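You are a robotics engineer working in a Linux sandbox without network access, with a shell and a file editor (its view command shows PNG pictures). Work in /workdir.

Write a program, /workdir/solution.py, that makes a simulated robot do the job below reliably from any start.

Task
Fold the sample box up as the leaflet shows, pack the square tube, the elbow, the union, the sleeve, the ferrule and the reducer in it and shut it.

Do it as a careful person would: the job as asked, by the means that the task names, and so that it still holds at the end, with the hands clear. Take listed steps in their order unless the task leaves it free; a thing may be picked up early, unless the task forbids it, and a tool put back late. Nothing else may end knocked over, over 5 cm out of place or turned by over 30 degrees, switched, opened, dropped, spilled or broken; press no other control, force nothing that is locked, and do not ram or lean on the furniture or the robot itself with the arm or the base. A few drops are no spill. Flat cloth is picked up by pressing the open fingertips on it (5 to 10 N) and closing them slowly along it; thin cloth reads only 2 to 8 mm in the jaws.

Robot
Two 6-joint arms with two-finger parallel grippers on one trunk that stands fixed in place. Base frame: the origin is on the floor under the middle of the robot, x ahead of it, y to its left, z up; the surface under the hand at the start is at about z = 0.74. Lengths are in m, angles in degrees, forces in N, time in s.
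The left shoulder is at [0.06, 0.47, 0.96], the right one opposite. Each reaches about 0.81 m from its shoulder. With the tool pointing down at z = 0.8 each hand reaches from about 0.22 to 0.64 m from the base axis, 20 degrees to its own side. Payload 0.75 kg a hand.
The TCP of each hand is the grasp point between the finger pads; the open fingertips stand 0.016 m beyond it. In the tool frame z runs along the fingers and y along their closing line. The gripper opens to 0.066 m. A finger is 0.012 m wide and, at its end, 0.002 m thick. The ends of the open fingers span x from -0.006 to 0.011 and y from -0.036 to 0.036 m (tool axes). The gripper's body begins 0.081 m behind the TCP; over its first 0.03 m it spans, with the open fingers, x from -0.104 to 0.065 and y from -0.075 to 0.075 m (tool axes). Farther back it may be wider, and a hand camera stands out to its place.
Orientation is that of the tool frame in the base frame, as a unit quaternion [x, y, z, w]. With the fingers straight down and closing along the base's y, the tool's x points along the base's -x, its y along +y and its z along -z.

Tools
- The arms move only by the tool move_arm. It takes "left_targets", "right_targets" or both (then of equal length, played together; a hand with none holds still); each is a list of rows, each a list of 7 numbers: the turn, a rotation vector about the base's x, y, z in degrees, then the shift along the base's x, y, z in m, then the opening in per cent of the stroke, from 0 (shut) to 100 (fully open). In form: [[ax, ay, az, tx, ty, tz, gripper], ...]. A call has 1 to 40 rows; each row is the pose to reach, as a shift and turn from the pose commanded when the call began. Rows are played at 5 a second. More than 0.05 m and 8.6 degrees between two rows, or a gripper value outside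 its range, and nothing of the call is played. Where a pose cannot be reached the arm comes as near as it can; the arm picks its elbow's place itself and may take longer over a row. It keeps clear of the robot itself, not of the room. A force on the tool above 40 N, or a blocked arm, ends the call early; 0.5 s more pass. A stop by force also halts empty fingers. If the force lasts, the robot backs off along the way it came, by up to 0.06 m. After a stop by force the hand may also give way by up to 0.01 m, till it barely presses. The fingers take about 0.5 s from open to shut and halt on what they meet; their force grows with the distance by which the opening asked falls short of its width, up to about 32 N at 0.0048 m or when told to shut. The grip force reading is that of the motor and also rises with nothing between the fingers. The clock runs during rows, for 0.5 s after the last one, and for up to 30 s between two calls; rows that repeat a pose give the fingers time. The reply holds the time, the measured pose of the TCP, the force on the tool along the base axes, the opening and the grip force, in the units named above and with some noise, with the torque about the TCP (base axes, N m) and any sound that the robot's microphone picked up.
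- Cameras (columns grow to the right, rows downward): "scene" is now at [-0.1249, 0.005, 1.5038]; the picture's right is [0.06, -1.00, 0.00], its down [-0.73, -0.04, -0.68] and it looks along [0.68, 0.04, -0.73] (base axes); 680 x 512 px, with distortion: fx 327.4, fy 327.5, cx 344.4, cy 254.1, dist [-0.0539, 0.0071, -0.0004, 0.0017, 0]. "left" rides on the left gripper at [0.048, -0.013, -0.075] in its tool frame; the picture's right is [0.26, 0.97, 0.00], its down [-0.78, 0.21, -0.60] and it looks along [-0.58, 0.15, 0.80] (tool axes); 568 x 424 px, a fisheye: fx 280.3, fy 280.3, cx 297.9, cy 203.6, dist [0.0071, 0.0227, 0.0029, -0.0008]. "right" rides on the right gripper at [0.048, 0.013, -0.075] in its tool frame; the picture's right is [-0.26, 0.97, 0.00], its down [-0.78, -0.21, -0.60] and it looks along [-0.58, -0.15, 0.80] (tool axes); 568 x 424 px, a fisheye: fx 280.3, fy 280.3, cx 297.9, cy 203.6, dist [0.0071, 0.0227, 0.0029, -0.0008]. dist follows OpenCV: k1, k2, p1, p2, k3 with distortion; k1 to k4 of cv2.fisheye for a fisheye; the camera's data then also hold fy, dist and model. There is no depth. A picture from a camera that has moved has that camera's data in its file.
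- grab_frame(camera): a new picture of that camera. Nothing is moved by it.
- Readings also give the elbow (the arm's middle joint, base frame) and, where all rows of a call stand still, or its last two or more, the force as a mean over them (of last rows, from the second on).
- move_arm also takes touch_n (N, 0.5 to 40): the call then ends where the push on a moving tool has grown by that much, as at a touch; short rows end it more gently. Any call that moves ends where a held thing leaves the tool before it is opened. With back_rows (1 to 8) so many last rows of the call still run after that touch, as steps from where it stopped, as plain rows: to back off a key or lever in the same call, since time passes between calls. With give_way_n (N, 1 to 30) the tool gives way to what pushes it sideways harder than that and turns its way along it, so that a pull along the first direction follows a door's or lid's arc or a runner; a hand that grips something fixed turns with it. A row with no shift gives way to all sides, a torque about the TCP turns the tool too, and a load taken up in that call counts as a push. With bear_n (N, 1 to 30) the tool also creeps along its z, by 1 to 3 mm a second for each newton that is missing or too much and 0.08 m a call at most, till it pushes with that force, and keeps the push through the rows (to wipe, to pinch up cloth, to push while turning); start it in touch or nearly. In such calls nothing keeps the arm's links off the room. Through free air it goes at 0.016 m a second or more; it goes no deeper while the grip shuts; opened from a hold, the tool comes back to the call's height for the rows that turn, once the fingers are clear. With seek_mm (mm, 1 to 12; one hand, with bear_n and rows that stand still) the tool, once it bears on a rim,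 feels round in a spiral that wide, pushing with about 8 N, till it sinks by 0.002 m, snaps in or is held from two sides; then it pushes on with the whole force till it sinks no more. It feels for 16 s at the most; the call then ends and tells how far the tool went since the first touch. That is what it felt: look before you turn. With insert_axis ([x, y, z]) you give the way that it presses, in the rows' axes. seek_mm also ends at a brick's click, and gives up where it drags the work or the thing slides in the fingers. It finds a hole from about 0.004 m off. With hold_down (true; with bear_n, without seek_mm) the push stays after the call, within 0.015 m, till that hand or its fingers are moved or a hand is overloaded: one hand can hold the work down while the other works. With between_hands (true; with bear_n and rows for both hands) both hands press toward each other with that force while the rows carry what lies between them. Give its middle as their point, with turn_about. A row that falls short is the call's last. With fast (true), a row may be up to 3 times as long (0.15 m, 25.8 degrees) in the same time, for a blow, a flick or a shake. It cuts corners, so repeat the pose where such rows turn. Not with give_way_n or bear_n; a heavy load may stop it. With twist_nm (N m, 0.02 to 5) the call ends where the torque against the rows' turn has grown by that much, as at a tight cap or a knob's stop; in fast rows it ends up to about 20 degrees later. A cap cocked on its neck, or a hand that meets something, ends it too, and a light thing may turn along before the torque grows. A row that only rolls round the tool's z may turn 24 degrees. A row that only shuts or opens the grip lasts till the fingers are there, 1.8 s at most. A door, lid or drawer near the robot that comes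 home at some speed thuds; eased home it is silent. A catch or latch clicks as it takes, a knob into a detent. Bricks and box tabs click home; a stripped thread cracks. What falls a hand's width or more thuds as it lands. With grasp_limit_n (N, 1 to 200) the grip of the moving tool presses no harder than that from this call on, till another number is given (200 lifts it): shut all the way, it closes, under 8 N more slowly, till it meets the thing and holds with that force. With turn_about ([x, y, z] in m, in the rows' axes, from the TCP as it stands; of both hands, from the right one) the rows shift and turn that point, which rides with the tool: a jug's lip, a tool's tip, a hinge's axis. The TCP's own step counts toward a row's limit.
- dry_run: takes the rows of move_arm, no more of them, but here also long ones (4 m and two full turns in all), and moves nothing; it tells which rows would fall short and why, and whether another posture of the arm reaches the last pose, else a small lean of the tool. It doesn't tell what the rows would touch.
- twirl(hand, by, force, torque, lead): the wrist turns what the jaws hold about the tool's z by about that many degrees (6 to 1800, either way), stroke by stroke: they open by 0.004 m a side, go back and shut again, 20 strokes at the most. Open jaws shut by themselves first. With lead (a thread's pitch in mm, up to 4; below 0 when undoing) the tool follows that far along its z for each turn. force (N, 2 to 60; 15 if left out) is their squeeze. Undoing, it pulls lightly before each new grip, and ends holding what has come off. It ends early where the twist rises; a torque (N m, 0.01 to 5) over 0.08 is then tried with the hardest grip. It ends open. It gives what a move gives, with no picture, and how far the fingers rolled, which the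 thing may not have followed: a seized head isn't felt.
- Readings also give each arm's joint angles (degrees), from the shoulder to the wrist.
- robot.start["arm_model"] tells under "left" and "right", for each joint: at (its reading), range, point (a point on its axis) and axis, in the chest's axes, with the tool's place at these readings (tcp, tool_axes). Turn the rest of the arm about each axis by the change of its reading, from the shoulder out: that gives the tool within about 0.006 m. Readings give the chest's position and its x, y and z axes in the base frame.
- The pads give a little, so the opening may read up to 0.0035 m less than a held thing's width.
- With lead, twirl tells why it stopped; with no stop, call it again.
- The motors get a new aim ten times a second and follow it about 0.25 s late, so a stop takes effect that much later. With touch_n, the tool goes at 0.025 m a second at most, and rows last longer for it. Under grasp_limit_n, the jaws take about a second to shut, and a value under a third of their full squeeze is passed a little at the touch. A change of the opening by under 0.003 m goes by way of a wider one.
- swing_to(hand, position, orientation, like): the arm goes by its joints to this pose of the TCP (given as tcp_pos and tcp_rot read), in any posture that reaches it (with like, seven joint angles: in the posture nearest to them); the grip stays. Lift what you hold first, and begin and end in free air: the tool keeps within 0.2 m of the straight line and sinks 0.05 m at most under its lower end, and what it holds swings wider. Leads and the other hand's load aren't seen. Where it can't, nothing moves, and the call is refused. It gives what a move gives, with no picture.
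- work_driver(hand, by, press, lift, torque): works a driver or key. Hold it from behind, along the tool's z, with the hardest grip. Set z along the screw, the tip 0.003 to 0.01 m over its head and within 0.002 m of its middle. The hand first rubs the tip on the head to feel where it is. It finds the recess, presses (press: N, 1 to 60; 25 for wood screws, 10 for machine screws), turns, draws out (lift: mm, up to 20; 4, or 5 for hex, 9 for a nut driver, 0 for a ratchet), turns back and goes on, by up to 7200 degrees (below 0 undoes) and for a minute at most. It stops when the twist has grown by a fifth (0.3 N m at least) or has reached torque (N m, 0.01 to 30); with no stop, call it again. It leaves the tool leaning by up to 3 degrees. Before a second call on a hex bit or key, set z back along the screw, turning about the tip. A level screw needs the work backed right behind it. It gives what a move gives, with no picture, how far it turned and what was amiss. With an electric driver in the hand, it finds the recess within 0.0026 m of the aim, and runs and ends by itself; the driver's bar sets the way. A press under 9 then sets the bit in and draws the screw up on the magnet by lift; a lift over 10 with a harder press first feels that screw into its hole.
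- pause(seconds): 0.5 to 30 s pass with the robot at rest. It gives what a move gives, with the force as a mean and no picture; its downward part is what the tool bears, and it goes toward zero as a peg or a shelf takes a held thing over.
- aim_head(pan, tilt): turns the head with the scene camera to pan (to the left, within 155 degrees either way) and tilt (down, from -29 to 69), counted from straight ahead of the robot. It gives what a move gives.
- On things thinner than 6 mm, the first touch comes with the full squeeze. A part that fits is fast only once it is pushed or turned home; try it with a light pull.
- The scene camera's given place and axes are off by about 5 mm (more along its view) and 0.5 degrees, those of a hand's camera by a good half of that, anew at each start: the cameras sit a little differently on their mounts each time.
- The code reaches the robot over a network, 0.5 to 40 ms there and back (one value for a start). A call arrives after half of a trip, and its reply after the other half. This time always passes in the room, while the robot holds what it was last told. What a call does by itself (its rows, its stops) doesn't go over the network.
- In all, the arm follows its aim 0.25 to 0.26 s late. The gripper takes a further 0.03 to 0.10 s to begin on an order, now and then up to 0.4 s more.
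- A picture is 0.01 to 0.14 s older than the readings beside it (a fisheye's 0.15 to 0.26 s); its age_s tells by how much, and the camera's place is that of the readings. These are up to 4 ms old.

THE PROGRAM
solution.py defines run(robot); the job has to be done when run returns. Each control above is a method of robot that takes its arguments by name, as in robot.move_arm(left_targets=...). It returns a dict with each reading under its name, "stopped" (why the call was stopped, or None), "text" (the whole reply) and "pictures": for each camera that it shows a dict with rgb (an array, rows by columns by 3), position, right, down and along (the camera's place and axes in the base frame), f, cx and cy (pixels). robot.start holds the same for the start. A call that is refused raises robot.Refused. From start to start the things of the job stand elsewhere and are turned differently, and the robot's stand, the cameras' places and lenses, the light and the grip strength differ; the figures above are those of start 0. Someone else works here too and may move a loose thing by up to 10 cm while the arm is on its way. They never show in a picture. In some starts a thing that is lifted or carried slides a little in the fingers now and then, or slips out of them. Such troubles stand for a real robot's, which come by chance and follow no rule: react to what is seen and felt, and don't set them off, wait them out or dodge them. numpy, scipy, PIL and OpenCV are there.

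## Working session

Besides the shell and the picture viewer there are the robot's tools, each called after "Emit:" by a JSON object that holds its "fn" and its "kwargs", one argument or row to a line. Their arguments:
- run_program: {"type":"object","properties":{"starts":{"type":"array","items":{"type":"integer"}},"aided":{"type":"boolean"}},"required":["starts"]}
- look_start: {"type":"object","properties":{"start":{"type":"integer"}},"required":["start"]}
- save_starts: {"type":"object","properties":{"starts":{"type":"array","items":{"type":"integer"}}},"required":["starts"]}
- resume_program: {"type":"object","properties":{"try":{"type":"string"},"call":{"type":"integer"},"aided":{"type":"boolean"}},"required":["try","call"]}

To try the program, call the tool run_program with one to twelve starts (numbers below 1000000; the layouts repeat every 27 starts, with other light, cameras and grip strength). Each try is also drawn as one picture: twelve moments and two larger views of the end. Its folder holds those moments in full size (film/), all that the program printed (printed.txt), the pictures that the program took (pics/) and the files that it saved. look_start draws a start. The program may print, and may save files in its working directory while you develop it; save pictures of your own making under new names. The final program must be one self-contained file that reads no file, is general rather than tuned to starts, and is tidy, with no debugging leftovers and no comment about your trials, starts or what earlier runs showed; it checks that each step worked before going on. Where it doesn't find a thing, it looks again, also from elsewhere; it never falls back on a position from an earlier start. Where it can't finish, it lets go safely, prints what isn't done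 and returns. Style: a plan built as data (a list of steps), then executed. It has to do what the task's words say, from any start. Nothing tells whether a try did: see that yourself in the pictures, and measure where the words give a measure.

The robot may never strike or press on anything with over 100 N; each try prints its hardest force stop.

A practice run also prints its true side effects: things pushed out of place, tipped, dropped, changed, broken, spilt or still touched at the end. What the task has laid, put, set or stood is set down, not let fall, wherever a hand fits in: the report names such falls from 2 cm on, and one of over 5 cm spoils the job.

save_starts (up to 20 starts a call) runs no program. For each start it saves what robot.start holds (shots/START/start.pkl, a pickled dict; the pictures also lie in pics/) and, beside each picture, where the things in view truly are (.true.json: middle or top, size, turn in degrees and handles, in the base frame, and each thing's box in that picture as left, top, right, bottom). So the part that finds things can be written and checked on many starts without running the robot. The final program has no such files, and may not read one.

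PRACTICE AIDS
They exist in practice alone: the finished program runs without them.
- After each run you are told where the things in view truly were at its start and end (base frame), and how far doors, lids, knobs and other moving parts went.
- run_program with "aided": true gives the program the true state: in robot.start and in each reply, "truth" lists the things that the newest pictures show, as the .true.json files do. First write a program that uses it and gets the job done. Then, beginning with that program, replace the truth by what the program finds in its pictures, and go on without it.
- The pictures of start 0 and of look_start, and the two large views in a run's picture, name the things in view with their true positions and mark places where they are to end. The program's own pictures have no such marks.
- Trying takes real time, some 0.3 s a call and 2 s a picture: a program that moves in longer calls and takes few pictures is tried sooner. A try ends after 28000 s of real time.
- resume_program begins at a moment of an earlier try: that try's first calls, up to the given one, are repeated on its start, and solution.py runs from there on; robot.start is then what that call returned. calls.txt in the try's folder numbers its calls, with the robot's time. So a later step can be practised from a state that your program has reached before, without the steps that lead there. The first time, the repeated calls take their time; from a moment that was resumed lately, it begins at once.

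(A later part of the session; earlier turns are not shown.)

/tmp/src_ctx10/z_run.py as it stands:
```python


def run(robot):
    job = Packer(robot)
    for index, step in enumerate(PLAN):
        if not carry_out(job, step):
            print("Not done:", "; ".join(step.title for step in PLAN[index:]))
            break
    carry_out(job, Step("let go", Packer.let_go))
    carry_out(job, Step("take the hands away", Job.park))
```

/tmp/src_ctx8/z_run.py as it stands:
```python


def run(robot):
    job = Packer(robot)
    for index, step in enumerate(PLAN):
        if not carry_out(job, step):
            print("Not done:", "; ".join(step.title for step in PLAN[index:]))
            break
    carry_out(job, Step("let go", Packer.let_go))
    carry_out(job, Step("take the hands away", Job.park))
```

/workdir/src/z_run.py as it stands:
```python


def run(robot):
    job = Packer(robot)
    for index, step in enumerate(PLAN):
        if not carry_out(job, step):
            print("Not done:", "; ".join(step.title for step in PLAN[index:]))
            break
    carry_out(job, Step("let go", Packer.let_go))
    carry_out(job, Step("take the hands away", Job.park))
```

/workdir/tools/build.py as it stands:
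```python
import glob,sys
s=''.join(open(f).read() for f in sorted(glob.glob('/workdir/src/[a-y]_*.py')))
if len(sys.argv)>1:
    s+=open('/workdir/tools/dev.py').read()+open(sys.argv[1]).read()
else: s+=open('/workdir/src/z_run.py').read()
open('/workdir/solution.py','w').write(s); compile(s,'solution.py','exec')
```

Emit:
{"fn": "run_program", "kwargs": {
  "starts": [12,0,10,7],
  "aided": true
}}

```text
start 12: the program ran to its end; ended at 972 s after 455 calls; force stops 0; side effects: none; picture: runs/081_start12/film.png
truly, at the start (base frame, m): sample box middle [0.409, 0.037, 0.741], turned -180.0 degrees; square tube middle [0.642, 0.426, 0.75], turned 44.0 degrees; sample box inside top [0.409, 0.036, 0.742], turned -180.0 degrees; elbow middle [0.422, 0.386, 0.752], turned -74.0 degrees; union middle [0.674, 0.343, 0.755], turned -92.0 degrees; sleeve middle [0.631, -0.371, 0.75], turned 3.0 degrees; ferrule middle [0.408, -0.326, 0.751], turned -142.0 degrees; reducer middle [0.309, -0.344, 0.755], turned -159.0 degrees; sample box inner wall middle [0.408, 0.198, 0.741], turned to -0.0 degrees (shut 90.0, open 0.0); sample box wall top middle [0.408, 0.169, 0.741], turned to -0.0 degrees (shut 90.0, open 0.0); sample box front wall middle [0.408, 0.139, 0.741], turned to -0.0 degrees (shut 90.0, open 0.0); sample box right lid wing middle [0.292, -0.167, 0.741], turned to 0.0 degrees (shut 90.0, open 0.0); sample box right front ear middle [0.281, 0.138, 0.741], turned to -0.0 degrees (shut 90.0, open 0.0); sample box right back ear middle [0.282, -0.064, 0.741], turned to 0.0 degrees (shut 90.0, open 0.0); sample box lid middle [0.41, -0.162, 0.741], turned to 0.0 degrees (shut 90.0, open 0.0); sample box back wall middle [0.41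, -0.064, 0.741], turned to -0.0 degrees (shut 90.0, open 0.0)
truly, at the end (base frame, m): sample box wall top middle [0.363, 0.071, 0.795], turned to 92.1 degrees (shut 90.0, open 0.0); sample box front wall middle [0.363, 0.074, 0.768], turned to 89.5 degrees (shut 90.0, open 0.0); sample box inner wall middle [0.363, 0.069, 0.768], turned to 87.1 degrees (shut 90.0, open 0.0); sample box lid flap middle [0.363, 0.065, 0.769], turned to 86.7 degrees (shut 90.0, open 0.0); sample box back wall middle [0.363, -0.077, 0.768], turned to 87.8 degrees (shut 90.0, open 0.0); sample box lid middle [0.363, -0.007, 0.794], turned to 93.2 degrees (shut 90.0, open 0.0); sample box right lid wing middle [0.266, -0.003, 0.773], turned to 91.7 degrees (shut 90.0, open 0.0); sample box right side middle [0.262, -0.001, 0.768], turned to 89.4 degrees (shut 90.0, open 0.0); sample box left side middle [0.464, -0.001, 0.768], turned to 89.4 degrees (shut 90.0, open 0.0)
truly, parts that move: sample box inner wall turns from 90 (shut) to 0 (open) degrees: -0 at the start, -0.3 to 116.8 on the way, 87.1 at the end; sample box wall top turns from 90 (shut) to 0 (open) degrees: -0 at the start, -0.1 to 158.5 on the way, 92.1 at the end; sample box front wall turns from 90 (shut) to 0 (open) degrees: -0 at the start, -0.1 to 90.7 on the way, 89.5 at the end; sample box right lid wing turns from 90 (shut) to 0 (open) degrees: 0 at the start, 0 to 172 on the way, 91.7 at the end; sample box right front ear turns from 90 (shut) to 0 (open) degrees: -0 at the start, -57 to 171.9 on the way, 89.6 at the end; sample box right back ear turns from 90 (shut) to 0 (open) degrees: 0 at the start, -56.9 to 172 on the way, 89.5 at the end; sample box lid turns from 90 (shut) to 0 (open) degrees: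 0 at the start, -0.7 to 93.2 on the way, 93.2 at the end; sample box back wall turns from 90 (shut) to 0 (open) degrees: -0 at the start, -0.3 to 90.5 on the way, 87.8 at the end
0 27 
1 29 <29 squ 0.82 e8 elb 1.21 e5 uni 1.11 e7 sle 1.12 e5 fer 1.12 e3 red 1.42 e3>
2 47 (31 red 1.26 d4 e1) gap 41.0 gap 41.0 (38 red 1.48 d3 e1) (40 fer 0.99 d3 e1) gap 24.2 gap 24.2 (47 fer 1.03 d4 e2)
3 82 [53 0.88] -25 + [82 0.92 moved 11 6 Lside 82 Lfe -23 Lbe -22]
4 123 [88 0.90 Lfe -21/-18] [94 0.93] -25 + [123 0.94 Rside 83 Rfe -27/-27 Rbe -29/-30]
5 140 [129 0.87] [140 0.89 Lfe 92]
6 150 [150 0.89 Rfe 91/90]
7 160 [160 0.87 Lbe 91]
8 170 [170 0.88 Rbe 89/91]
9 194 [183 0.88 front 14/14] [194 0.89 front 5/7 top 55/55]
10 204 [204 0.89 top 81/85]
  [230 move_arm] heard: click, click
11 236 [209 0.82 Rside 83/83 Lside 80/80 Lfe 92/90 Lbe 91/91] w8.0 w6.8 clicks 2 [236 0.89 front 90/90 top 70/88 inner 103/92]
12 273 [242 0.87 Lside 90/89] -25 + [273 0.90 moved 8 6 Lwing 92/92]
13 315 [279 0.86] [285 0.84] -16 + [315 0.89 Rwing 92/92]
14 343 [321 0.83] + [343 0.90 flap 52/56]
15 371 [349 0.79] [355 0.79] [371 0.85 back 29 lid 4/5]
16 373 <373 squ 0.92 e8 elb 1.29 e5 uni 1.21 e7 sle 1.23 e5 fer 1.08 e4 red 1.65 e4>
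17 382 (375 squ 0.92 d4 e8) gap 19.2 gap 19.2 (382 squ 1.04 d3 e3)
18 391 (384 elb 1.27 d2 e3) gap 23.0 gap 23.0 (391 elb 0.77 d4 e4)
19 409 (393 uni 1.63 d1 e8) gap 36.8 gap 36.8 (400 uni 1.45 d3 e6) (402 uni 1.55 d0 e6) gap 33.4 gap 33.4 (409 uni 0.57 d2 e3)
20 421 (411 sle 1.15 d3 e3) gap 31.7 gap 31.3 (421 sle 0.82 d3 e2)
21 430 (423 fer 1.02 d4 e1) gap 24.3 gap 24.3 (430 fer 0.83 d2 e2)
22 439 (432 red 1.50 d3 e1) gap 40.9 gap 40.9 (439 red 0.77 d4 e3)
23 455 [455 0.86 back 91/88 lid 88/93 flap 90/87]
DONE t 971.5

start 0: the program ran to its end; ended at 1152 s after 552 calls; force stops 1, the hardest at 40 N; side effects: none; picture: runs/081_start0/film.png
truly, at the start (base frame, m): sample box middle [0.427, -0.007, 0.741], turned 45.0 degrees; square tube middle [0.364, 0.471, 0.75], turned 99.0 degrees; sample box inside top [0.426, -0.006, 0.742], turned 45.0 degrees; elbow middle [0.533, 0.265, 0.752], turned -130.0 degrees; union middle [0.372, 0.302, 0.755], turned 70.0 degrees; sleeve middle [0.295, -0.196, 0.75], turned 131.0 degrees; ferrule middle [0.484, -0.36, 0.751], turned -45.0 degrees; reducer middle [0.404, -0.33, 0.755], turned 157.0 degrees; sample box right back ear middle [0.446, 0.155, 0.741], turned to 0.0 degrees (shut 90.0, open 0.0); sample box right lid wing middle [0.367, 0.221, 0.741], turned to 0.0 degrees (shut 90.0, open 0.0); sample box back wall middle [0.355, 0.065, 0.741], turned to -0.0 degrees (shut 90.0, open 0.0); sample box lid middle [0.286, 0.134, 0.741], turned to -0.0 degrees (shut 90.0, open 0.0); sample box right side middle [0.518, 0.083, 0.741], turned to -0.0 degrees (shut 90.0, open 0.0); sample box left side middle [0.336, -0.098, 0.741], turned to 0.0 degrees (shut 90.0, open 0.0); sample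 box lid flap middle [0.219, 0.201, 0.741], turned to 0.0 degrees (shut 90.0, open 0.0); sample box left front ear middle [0.408, -0.169, 0.741], turned to -0.0 degrees (shut 90.0, open 0.0)
truly, at the end (base frame, m): sample box wall top middle [0.348, -0.074, 0.795], turned to 95.4 degrees (shut 90.0, open 0.0); sample box front wall middle [0.348, -0.076, 0.768], turned to 89.5 degrees (shut 90.0, open 0.0); sample box inner wall middle [0.348, -0.071, 0.768], turned to 84.5 degrees (shut 90.0, open 0.0); sample box back wall middle [0.346, 0.074, 0.768], turned to 87.9 degrees (shut 90.0, open 0.0); sample box lid middle [0.347, 0.004, 0.792], turned to 94.6 degrees (shut 90.0, open 0.0); sample box left side middle [0.246, -0.003, 0.768], turned to 89.6 degrees (shut 90.0, open 0.0); sample box right side middle [0.448, 0.0, 0.768], turned to 89.6 degrees (shut 90.0, open 0.0)
truly, parts that move: sample box right back ear turns from 90 (shut) to 0 (open) degrees: 0 at the start, -35.8 to 172 on the way, 90.1 at the end; sample box right lid wing turns from 90 (shut) to 0 (open) degrees: 0 at the start, 0 to 172 on the way, 91.5 at the end; sample box back wall turns from 90 (shut) to 0 (open) degrees: -0 at the start, -0.7 to 90.5 on the way, 87.9 at the end; sample box lid turns from 90 (shut) to 0 (open) degrees: -0 at the start, -1.1 to 94.6 on the way, 94.6 at the end; sample box right side turns from 90 (shut) to 0 (open) degrees: -0 at the start, -0 to 153.6 on the way, 89.6 at the end; sample box left side turns from 90 (shut) to 0 (open) degrees: 0 at the start, 0 to 160 on the way, 89.6 at the end; sample box lid flap turns from 90 (shut) to 0 (open) degrees: 0 at the start, 0 to 125 on the way, 85.3 at the end; sample box left front ear turns from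 90 (shut) to 0 (open) degrees: -0 at the start, -58.3 to 172 on the way, 89.6 at the end
0 27 
1 29 <29 squ 0.74 e7 elb 1.05 e11 uni 1.08 e7 sle 1.06 e3 fer 1.06 e4 red 1.56 e5>
2 65 (31 red 1.47 d2 e3) gap 40.8 gap 40.8 (38 red 1.50 d1 e3) (40 uni 1.56 d2 e6) gap 31.8 gap 31.8 (47 uni 1.51 d4 e5) (49 elb 1.50 d3 e9) gap 22.2 gap 22.2 (56 elb 1.47 d1 e8) (58 sle 1.15 d2 e4) gap 31.9 gap 31.9 (65 sle 1.26 d1 e3)
3 124 [71 0.88] [77 0.85] [83 0.86] [89 0.85] [95 0.88] -25 + [124 0.92 moved 11 5 Rside 82 Rfe -22 Rbe -22]
4 165 [130 0.89 Rfe -20/-18] [136 0.89] -25 + [165 0.93 Lside 83 Lfe -28/-27 Lbe -30/-30]
5 182 [171 0.88] [182 0.90 Rfe 91]
6 192 [192 0.90 Lfe 89/90]
7 202 [202 0.87 Rbe 94]
8 212 [212 0.86 Lbe 91/91]
9 236 [225 0.87 front 16/16] [236 0.87 front 9/8 top 51/58]
10 246 [246 0.87 top 79/85]
  [266 move_arm] stopped in row 3 (right hand): the force on the tool passed its limit at 40 N 
11 266 [251 0.82 Rside 80/80 Rfe 90/90 Rbe 94/93 Lside 84/83]
roll the front wall over the ears: stopped in row 3 (right hand): the force on the tool passed its limit at 40 N (the readings are from after the stop); the commanded pose is now the measured one
  [289 move_arm] stopped in row 3 (right hand): the held thing left the tool
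  [299 move_arm] heard: click, click
11 305 [274 0.84 front 50/50 top 64/86 inner 34/10] [279 0.79] w8.3 w6.8 clicks 2 [305 0.90 front 88/90 top 76/88 inner 99/91]
12 358 [311 0.79 Rside 90/89] -25 -16 -16 + [358 0.90 moved 7 7 Rwing 93/92]
13 392 [364 0.79] [370 0.80] + [392 0.89 Lwing 92/92]
14 411 + [411 0.88 flap 55/56]
15 439 [417 0.80] [423 0.78] [439 0.84 back 28 lid 3/2]
16 441 <441 squ 0.83 e7 elb 1.08 e13 uni 1.28 e9 sle 1.24 e4 fer 1.17 e4 red 1.63 e4>
17 450 (443 squ 1.02 d4 e4) gap 19.0 gap 18.9 (450 squ 1.05 d2 e7)
18 460 (452 elb 1.43 d5 e8) gap 22.7 gap 22.7 (460 elb 1.20 d4 e4)
19 469 (462 uni 1.47 d4 e5) gap 32.5 gap 32.4 (469 uni 0.76 d2 e9)
20 481 (471 sle 1.22 d2 e2) gap 31.8 gap 31.8 (481 sle 0.78 d2 e6)
21 490 (483 fer 1.16 d0 e4) gap 24.5 gap 24.5 (490 fer 0.74 d2 e7)
22 499 (492 red 1.50 d1 e3) gap 40.6 gap 40.4 (499 red 0.86 d3 e6)
23 514 [514 0.85 back 94/88 lid 85/93 flap 88/86]
shut the lid: the fold is not as it should be
23 533 [518 0.87 back 95/88 lid 84/93 flap 84/86] [533 0.84 back 95/88 lid 84/94 flap 87/85]
shut the lid: the fold is not as it should be
23 552 [537 0.85 back 95/88 lid 85/94 flap 87] [552 0.84 back 95/88 lid 84/95 flap 87]
shut the lid: the fold is not as it should be
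NOT DONE shut the lid

start 10: the program ran to its end; ended at 1045 s after 511 calls; force stops 0; side effects: none; picture: runs/081_start10/film.png
truly, at the start (base frame, m): sample box middle [0.416, -0.04, 0.741], turned 28.0 degrees; square tube middle [0.338, 0.325, 0.75], turned -141.0 degrees; sample box inside top [0.415, -0.039, 0.742], turned 28.0 degrees; elbow middle [0.563, 0.3, 0.752], turned -120.0 degrees; union middle [0.638, -0.095, 0.755], turned 57.0 degrees; sleeve middle [0.312, -0.533, 0.75], turned -92.0 degrees; ferrule middle [0.474, -0.352, 0.751], turned 138.0 degrees; reducer middle [0.349, -0.43, 0.755], turned 151.0 degrees; sample box back wall middle [0.368, 0.049, 0.741], turned to -0.0 degrees (shut 90.0, open 0.0); sample box lid middle [0.321, 0.135, 0.741], turned to -0.0 degrees (shut 90.0, open 0.0); sample box right lid wing middle [0.423, 0.195, 0.741], turned to 0.0 degrees (shut 90.0, open 0.0); sample box left lid wing middle [0.215, 0.082, 0.741], turned to 0.0 degrees (shut 90.0, open 0.0); sample box right back ear middle [0.48, 0.109, 0.741], turned to 0.0 degrees (shut 90.0, open 0.0); sample box left back ear middle [0.255, -0.012, 0.741], turned to 0.0 degrees (shut 90.0, open 0.0); sample box lid flap middle [0.276, 0.218, 0.741], turned to 0.0 degrees (shut 90.0, open 0.0); sample box right side middle [0.529, 0.021, 0.741], turned to -0.0 degrees (shut 90.0, open 0.0)
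truly, at the end (base frame, m): sample box wall top middle [0.353, -0.073, 0.795], turned to 93.5 degrees (shut 90.0, open 0.0); sample box front wall middle [0.353, -0.075, 0.768], turned to 89.5 degrees (shut 90.0, open 0.0); sample box inner wall middle [0.353, -0.07, 0.768], turned to 86.2 degrees (shut 90.0, open 0.0); sample box lid flap middle [0.354, -0.067, 0.77], turned to 86.5 degrees (shut 90.0, open 0.0); sample box back wall middle [0.356, 0.075, 0.768], turned to 87.8 degrees (shut 90.0, open 0.0); sample box lid middle [0.355, 0.005, 0.794], turned to 93.0 degrees (shut 90.0, open 0.0); sample box left lid wing middle [0.258, 0.004, 0.773], turned to 91.4 degrees (shut 90.0, open 0.0); sample box left side middle [0.254, 0.002, 0.768], turned to 89.5 degrees (shut 90.0, open 0.0); sample box right side middle [0.456, -0.002, 0.768], turned to 89.5 degrees (shut 90.0, open 0.0)
truly, parts that move: sample box back wall turns from 90 (shut) to 0 (open) degrees: -0 at the start, -0.2 to 90.5 on the way, 87.8 at the end; sample box lid turns from 90 (shut) to 0 (open) degrees: -0 at the start, -0.9 to 93 on the way, 93 at the end; sample box right lid wing turns from 90 (shut) to 0 (open) degrees: 0 at the start, 0 to 172 on the way, 87.7 at the end; sample box left lid wing turns from 90 (shut) to 0 (open) degrees: 0 at the start, 0 to 172 on the way, 91.4 at the end; sample box right back ear turns from 90 (shut) to 0 (open) degrees: 0 at the start, -34 to 172 on the way, 89.7 at the end; sample box left back ear turns from 90 (shut) to 0 (open) degrees: 0 at the start, -62.1 to 172 on the way, 89.6 at the end; sample box lid flap turns from 90 (shut) to 0 (open) degrees: 0 at the start, 0 to 123.2 on the way, 86.5 at the end; sample box right side turns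 from 90 (shut) to 0 (open) degrees: -0 at the start, -0 to 153.1 on the way, 89.5 at the end
0 27 
1 29 <29 squ 0.81 e4 elb 1.00 e10 uni 1.10 e7 sle 1.13 e9 fer 1.17 e8 red 1.26 e8>
2 65 (31 fer 1.11 d4 e7) gap 24.7 gap 24.7 (38 fer 1.15 d2 e7) (40 squ 0.75 d1 e4) gap 19.1 gap 19.1 (47 squ 0.97 d1 e4) (49 elb 1.44 d4 e6) gap 22.9 gap 22.9 (56 elb 1.47 d3 e7) (58 uni 1.22 d2 e9) gap 33.7 gap 33.7 (65 uni 1.05 d2 e7)
3 133 [71 0.83] [77 0.83 moved 10 5] [83 0.83] [89 0.84] -16 -16 -16 + [133 0.91 moved 11 6 Rside 81 Rfe -19 Rbe -20]
4 174 [139 0.87 Rfe -19/-17] [145 0.87] -25 + [174 0.90 Lside 83 Lfe -28/-28 Lbe -30/-31]
5 191 [180 0.87 Rbe -18/-16] [191 0.88 Rfe 93]
6 201 [201 0.89 Lfe 89/90]
7 211 [211 0.87 Rbe 92]
8 221 [221 0.87 Lbe 91/91]
9 245 [234 0.86 front 15/15] [245 0.86 front 10/8 top 52/58]
10 255 [255 0.86 top 80/85]
  [276 move_arm] heard: click, click
11 283 [260 0.77 Rside 79/79 Rfe 90/91 Rbe 92/91 Lside 84/83] w6.6 clicks 2 [283 0.88 front 86/90 top 76/90 inner 99/89]
12 336 [289 0.81 Rside 90/89] -16 -16 -25 + [336 0.89 moved 13 9 Rwing 94/92]
13 385 [342 0.81] [348 0.80] [354 0.81] -25 + [385 0.88 moved 16 3 Lwing 91/92]
14 404 + [404 0.89 flap 52/54]
15 432 [410 0.79] [416 0.79] [432 0.85 back 30 lid 1/3]
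16 434 <434 squ 0.85 e5 elb 1.17 e10 uni 1.47 e11 sle 1.21 e10 fer 1.32 e9 red 1.37 e8>
17 444 (436 squ 1.00 d1 e4) gap 18.9 gap 18.9 (444 squ 1.01 d2 e4)
18 453 (446 elb 1.38 d3 e8) gap 22.6 gap 22.6 (453 elb 0.82 d3 e6)
19 465 (455 uni 1.53 d3 e9) gap 33.6 gap 33.6 (465 uni 0.69 d3 e5)
20 474 (467 sle 1.27 d4 e9) gap 31.0 gap 31.0 (474 sle 0.65 d3 e5)
21 483 (476 fer 1.12 d4 e7) gap 24.0 gap 24.0 (483 fer 0.76 d2 e5)
22 492 (485 red 1.43 d3 e8) gap 40.0 gap 40.0 (492 red 0.76 d5 e6)
23 507 [507 0.87 back 95/88 lid 84/93 flap 83/86]
shut the lid: the fold is not as it should be
23 511 [511 0.83 back 94/88 lid 86/93 flap 82/86]
DONE t 1044.5

start 7: the program ran to its end; ended at 1099 s after 525 calls; force stops 1, the hardest at 40 N; side effects: none; picture: runs/081_start7/film.png
truly, at the start (base frame, m): sample box middle [0.442, 0.01, 0.741], turned 180.0 degrees; square tube middle [0.298, 0.448, 0.75], turned -30.0 degrees; sample box inside top [0.442, 0.009, 0.742], turned 180.0 degrees; elbow middle [0.475, 0.386, 0.752], turned -103.0 degrees; union middle [0.596, 0.264, 0.755], turned 92.0 degrees; sleeve middle [0.518, -0.3, 0.752], turned 121.0 degrees; ferrule middle [0.389, -0.353, 0.751], turned -144.0 degrees; reducer middle [0.466, -0.507, 0.755], turned -48.0 degrees; sample box lid middle [0.441, -0.19, 0.741], turned to 0.0 degrees (shut 90.0, open 0.0); sample box right lid wing middle [0.323, -0.193, 0.741], turned to -0.0 degrees (shut 90.0, open 0.0); sample box back wall middle [0.442, -0.092, 0.741], turned to -0.0 degrees (shut 90.0, open 0.0); sample box right back ear middle [0.314, -0.091, 0.741], turned to -0.0 degrees (shut 90.0, open 0.0); sample box lid flap middle [0.441, -0.284, 0.741], turned to -0.0 degrees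 (shut 90.0, open 0.0); sample box right front ear middle [0.315, 0.112, 0.741], turned to -0.0 degrees (shut 90.0, open 0.0); sample box left lid wing middle [0.56, -0.194, 0.741], turned to 0.0 degrees (shut 90.0, open 0.0); sample box right side middle [0.314, 0.01, 0.741], turned to -0.0 degrees (shut 90.0, open 0.0)
truly, at the end (base frame, m): sample box wall top middle [0.358, 0.08, 0.795], turned to 96.3 degrees (shut 90.0, open 0.0); sample box front wall middle [0.358, 0.082, 0.768], turned to 89.5 degrees (shut 90.0, open 0.0); sample box inner wall middle [0.358, 0.077, 0.768], turned to 83.1 degrees (shut 90.0, open 0.0); sample box lid flap middle [0.358, 0.073, 0.769], turned to 86.6 degrees (shut 90.0, open 0.0); sample box back wall middle [0.36, -0.069, 0.768], turned to 87.9 degrees (shut 90.0, open 0.0); sample box lid middle [0.359, 0.001, 0.794], turned to 93.1 degrees (shut 90.0, open 0.0); sample box right lid wing middle [0.262, 0.003, 0.773], turned to 92.1 degrees (shut 90.0, open 0.0); sample box right side middle [0.258, 0.006, 0.768], turned to 89.8 degrees (shut 90.0, open 0.0); sample box left side middle [0.46, 0.008, 0.768], turned to 89.8 degrees (shut 90.0, open 0.0); leaflet middle [0.74, 0.028, 0.873], turned -92.0 degrees
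truly, parts that move: sample box lid turns from 90 (shut) to 0 (open) degrees: 0 at the start, -40.4 to 93.1 on the way, 93.1 at the end; sample box right lid wing turns from 90 (shut) to 0 (open) degrees: -0 at the start, -0 to 172 on the way, 92.1 at the end; sample box back wall turns from 90 (shut) to 0 (open) degrees: -0 at the start, -0.3 to 90.5 on the way, 87.9 at the end; sample box right back ear turns from 90 (shut) to 0 (open) degrees: -0 at the start, -54.8 to 172 on the way, 89.7 at the end; sample box lid flap turns from 90 (shut) to 0 (open) degrees: -0 at the start, -0.1 to 125 on the way, 86.6 at the end; sample box right front ear turns from 90 (shut) to 0 (open) degrees: -0 at the start, -54.8 to 172 on the way, 89.6 at the end; sample box left lid wing turns from 90 (shut) to 0 (open) degrees: 0 at the start, 0 to 172 on the way, 91.1 at the end; sample box right side turns from 90 (shut) to 0 (open) degrees: -0 at the start, -0 to 158.6 on the way, 89.8 at the end
0 27 
1 29 <29 squ 0.75 e5 elb 1.07 e4 uni 0.95 e6 sle 1.02 e5 fer 1.14 e5 red 1.53 e7>
2 56 (31 fer 1.26 d3 e8) gap 24.1 gap 24.1 (38 fer 1.32 d5 e10) (40 sle 1.14 d4 e9) gap 31.1 gap 31.1 (47 sle 1.26 d4 e11) (49 uni 1.41 d1 e5) gap 32.4 gap 31.9 (56 uni 1.61 d6 e3)
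3 97 [62 0.86] [68 0.86] -25 + [97 0.92 Lside 80 Lfe -17 Lbe -17]
4 138 [103 0.89 Lfe -18/-15] [109 0.89] -25 + [138 0.90 Rside 84 Rfe -28/-27 Rbe -29/-30]
5 155 [144 0.89 Lbe -15/-14] [155 0.90 Lfe 93]
6 165 [165 0.88 Rfe 91/91]
7 175 [175 0.88 Lbe 90]
8 185 [185 0.89 Rbe 92/91]
9 209 [198 0.89 front 14/14] [209 0.91 front 7/7 top 53/54]
10 219 [219 0.88 top 81/85]
  [238 move_arm] heard: click, click stopped in row 4 (left hand): the held thing left the tool
11 273 [224 0.80 Rside 84/83 Lside 79/79 Lfe 93/90 Lbe 89/90] w6.3 w6.3 w6.0 w6.2 w6.6 w6.1 w6.3 clicks 0 [273 0.89 front 90/90 top 74/96 inner 103/84]
12 301 [279 0.83 Lside 90/90] + [301 0.91 Lwing 92/92]
  [336 move_arm] stopped in row 2 (left hand): the force on the tool passed its limit at 40 N 
13 336 [307 0.85] [313 0.83] -16 +
stand the near wing up: stopped in row 2 (left hand): the force on the tool passed its limit at 40 N (the readings are from after the stop); the commanded pose is now the measured one
13 372 [344 0.91 Rwing 6/6] [350 0.84] + [372 0.87 Rwing 93/92]
14 400 [378 0.81] + [400 0.88 flap 54/56]
  [421 move_arm] stopped in row 11 (right hand): the held thing left the tool
15 431 [406 0.81] [412 0.82] [431 0.87 back 25 lid -33/-34]
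16 433 <433 squ 0.85 e5 elb 1.17 e4 uni 1.13 e6/-7 sle 1.22 e7 fer 1.23 e6 red 1.64 e7>
17 442 (435 squ 0.97 d2 e3) gap 18.9 gap 18.9 (442 squ 1.07 d2 e5)
18 451 (444 elb 1.51 d2 e5) gap 22.7 gap 22.7 (451 elb 0.69 d3 e5)
19 460 (453 uni 1.58 d3 e4) gap 33.9 gap 33.9 (460 uni 0.60 d3 e4)
20 472 (462 sle 1.19 d5 e10) gap 31.9 gap 31.9 (472 sle 0.80 d3 e2)
21 481 (474 fer 1.10 d5 e10) gap 24.6 gap 24.6 (481 fer 0.67 d4 e4)
22 490 (483 red 1.42 d5 e12) gap 40.0 gap 40.0 (490 red 0.77 d4 e1)
23 506 [506 0.85 back 28/28 lid -37/-39 flap 63/65]
shut the lid: the fold is not as it should be
23 525 [510 0.84 back 28/28 lid -38/-39 flap 63/65] [525 0.90 back 92/88 lid 87/93 flap 75/87]
DONE t 1099.1
```

```bash
cd /workdir; cp -r src /tmp/src_081; python3 tools/build.py; cp solution.py /tmp/solution_081_dirty.py; ls runs/081_start0/film
```

```text
00_0s.png
01_79s.png
02_188s.png
03_302s.png
04_421s.png
05_509s.png
06_674s.png
07_784s.png
08_854s.png
09_964s.png
10_1109s.png
11_1152s.png
```

View /workdir/runs/081_start0/film.png

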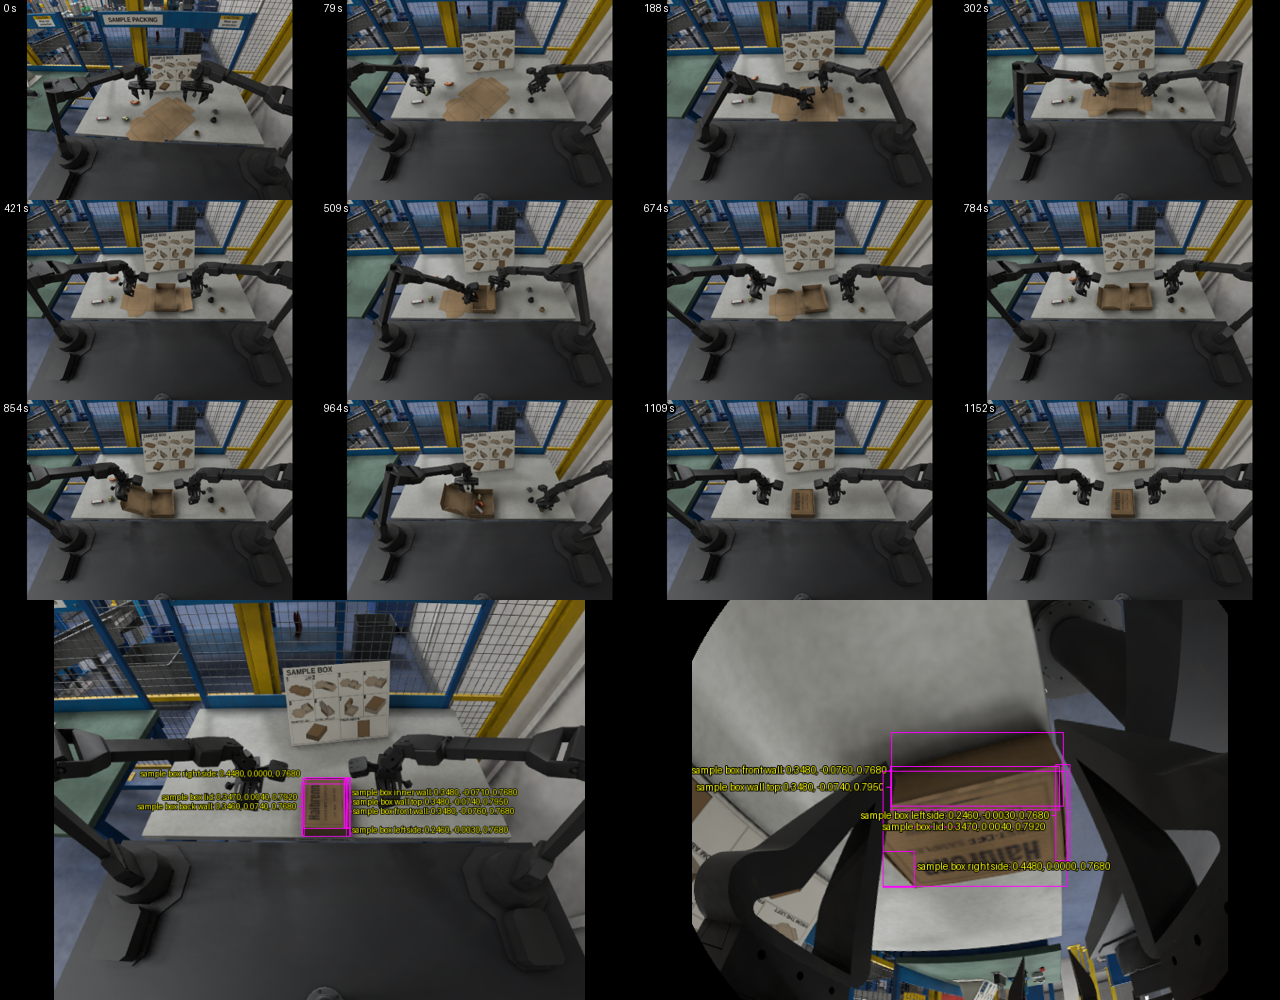

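```bash
cd /workdir; awk 'NR>=412 && NR<=432' runs/081_start7/calls.txt | tr '\n' ';'; ls runs/081_start7/film runs/081_start7/view4*; cat /tmp/v4.py; python3 /tmp/v4.py runs/081_start7/view412.pkl runs/081_start7/view431.pkl
```

```text
412 788.8 s grab_frame;413 794.0 s move_arm;414 800.0 s move_arm;415 802.2 s move_arm;416 807.0 s move_arm;417 809.2 s move_arm;418 814.5 s move_arm;419 819.1 s move_arm;420 822.6 s move_arm;421 825.5 s move_arm;422 826.2 s swing_to;423 827.1 s swing_to;424 830.9 s move_arm;425 835.1 s move_arm;426 836.7 s move_arm;427 838.2 s move_arm;428 844.7 s move_arm;429 844.7 s grab_frame;430 844.8 s grab_frame;431 844.8 s grab_frame;432 853.0 s move_arm;runs/081_start7/view400.pkl
runs/081_start7/view406.pkl
runs/081_start7/view412.pkl
runs/081_start7/view431.pkl

runs/081_start7/film:
00_0s.png
01_76s.png
02_156s.png
03_261s.png
04_405s.png
05_523s.png
06_584s.png
07_700s.png
08_789s.png
09_900s.png
10_1047s.png
11_1099s.png
exec(open('/workdir/tools/lib.py').read()); exec(open('/workdir/tools/dev.py').read())
ims=[]
for f in sys.argv[1:]:
    V=pickle.load(open(f,'rb')); row=[]
    for d in V['pics']:
        overlay(unpack_pic(d),Box(*V['fit']),'/tmp/o.png'); row.append(np.array(Image.open('/tmp/o.png').resize((480,358),Image.LANCZOS)))
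    ims.append(np.hstack(row))
Image.fromarray(np.vstack(ims)).save('/tmp/a.png')
```

View /tmp/a.png

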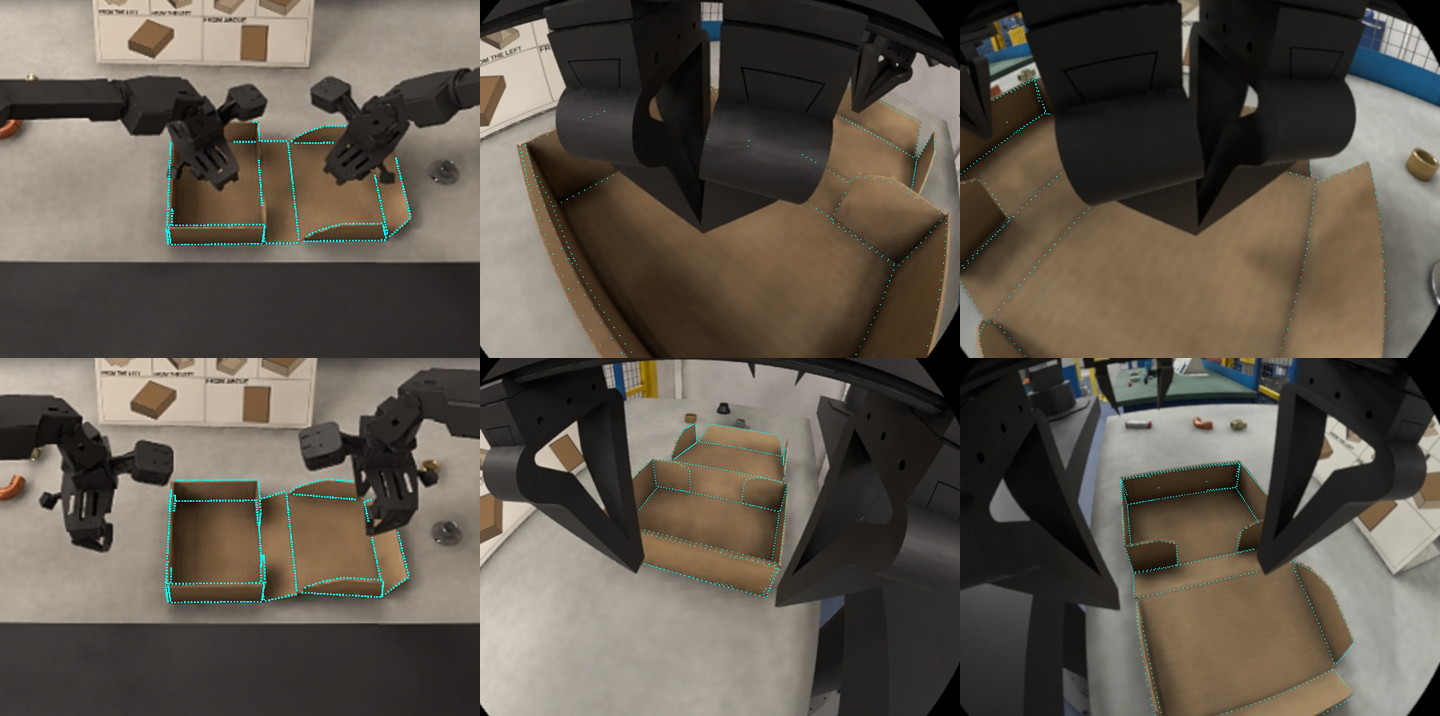

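```bash
cd /workdir; wc -l src/*.py tools/*.py; cat tools/build.py; cat src/y_plan.py src/z_run.py; cat exp/full.py
```

```text
   173 src/a_geom.py
   184 src/b_arm.py
   220 src/c_box.py
   148 src/d_rig.py
    52 src/e_calib.py
   208 src/f_parts.py
    68 src/f_track.py
   531 src/g_job.py
   198 src/h_pack.py
    71 src/y_plan.py
    10 src/z_run.py
    36 tools/ba.py
     6 tools/build.py
    33 tools/cam.py
   168 tools/dev.py
     8 tools/ed.py
    53 tools/flat.py
    23 tools/fric.py
    25 tools/kin.py
    25 tools/kp.py
    23 tools/lib.py
    16 tools/mont.py
    15 tools/resid.py
    39 tools/slots.py
  2333 total
import glob,sys
s=''.join(open(f).read() for f in sorted(glob.glob('/workdir/src/[a-y]_*.py')))
if len(sys.argv)>1:
    s+=open('/workdir/tools/dev.py').read()+open(sys.argv[1]).read()
else: s+=open('/workdir/src/z_run.py').read()
open('/workdir/solution.py','w').write(s); compile(s,'solution.py','exec')


# ---------------------------------------------------------------- the plan

class Step:
    """One step of the plan: the action with its arguments, where the box has to lie for it, and how it leaves the creases.

    The first of folds is checked against the pictures to within slack degrees. Panels that come in pairs are on the
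    side that the action's first argument gives.
    """

    def __init__(self, title, action, *arguments, place=None, folds=(), slack=15):
        self.title, self.action, self.arguments, self.place, self.folds, self.slack = title, action, arguments, place, dict(folds), slack

    def made(self, job):
        """Measures the creases and tells whether they are as this step should leave them."""
        folds = {job.named(name, *self.arguments[:1] or [0]): angle for name, angle in self.folds.items()}
        job.track(folds)
        name = next(iter(folds))
        return abs(job.box.angles[name] - folds[name]) < self.slack

    def attempt(self, job, again):
        if again and job.box:
            job.let_go()
            job.stand_by(job.front, job.rear)
            if self.folds and self.made(job):
                return
            if not self.folds:
                job.track()
                job.survey()
        if self.place:
            job.slide(*self.place)
        self.action(job, *self.arguments)
        if self.folds and not self.made(job):
            raise Trouble("the fold is not as it should be")


SIDE = {"side": 85, "front ear": -25, "back ear": -25}
PLAN = [
    Step("measure the flat box", Job.calibrate),
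    Step("find the parts", Packer.survey),
    Step("make room for folding", Packer.clear),
    Step("stand the far side wall up", Job.fold_side, FAR, place=(0.367, 0.1), folds=SIDE),
    Step("stand the near side wall up", Job.fold_side, NEAR, place=(0.413, 0, 0.176, -0.055), folds=SIDE),
    Step("fold the far front ear in", Job.fold_ear, FAR, FRONT, place=(0.405, 0.02), folds={"front ear": 90}, slack=20),
    Step("fold the near front ear in", Job.fold_ear, NEAR, FRONT, folds={"front ear": 90}, slack=20),
    Step("fold the far back ear in", Job.fold_ear, FAR, BACK, folds={"back ear": 90}, slack=20),
    Step("fold the near back ear in", Job.fold_ear, NEAR, BACK, folds={"back ear": 90}, slack=20),
    Step("bend the inner wall up", Job.start_inner, folds={"top": 55, "front": 6}, slack=25),
    Step("crease the inner wall", Job.crease_inner, folds={"top": 85}, slack=17),
    Step("roll the front wall over the ears", Job.roll_front, folds={"front": 90, "top": 90, "inner": 90}, slack=8),
    Step("stand the far wing up", Job.fold_wing, FAR, place=(0.38, 0.075), folds={"wing": 94}),
    Step("stand the near wing up", Job.fold_wing, NEAR, place=(0.402, 0.1, 0.168, 0.234), folds={"wing": 94}),
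    Step("crease the lid's flap", Job.fold_flap, place=(0.41, 0.1, 0, 0.228), folds={"flap": 58}, slack=20),
    Step("stand the back wall up", Job.raise_back, place=(0.35, 0, 0.07), folds={"back": 32, "lid": 6}),
    Step("find the parts again", Packer.survey),
    *(Step(f"pack the {name}", Packer.pack, name) for name in KINDS),
    Step("shut the lid", Job.shut_lid, folds={"lid": 92, "back": 89, "flap": 88}, slack=7),
]
TRIES = 4


def carry_out(job, step):
    """Tells whether a step was done within some tries."""
    for attempt in range(TRIES):
        try:
            step.attempt(job, again=attempt > 0)
            return True
        except (Trouble, job.rig.robot.Refused) as trouble:
            print(f"{step.title}: {trouble}")
    return False


def run(robot):
    job = Packer(robot)
    for index, step in enumerate(PLAN):
        if not carry_out(job, step):
            print("Not done:", "; ".join(step.title for step in PLAN[index:]))
            break
    carry_out(job, Step("let go", Packer.let_go))
    carry_out(job, Step("take the hands away", Job.park))
def run(robot):
    spy=Spy(robot); job=Packer(spy); watch(job.rig)
    MUTE.update('l r Rbe Lbe Rfe Lfe Rside Lside'.split())
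    go(job,tries=3)
```

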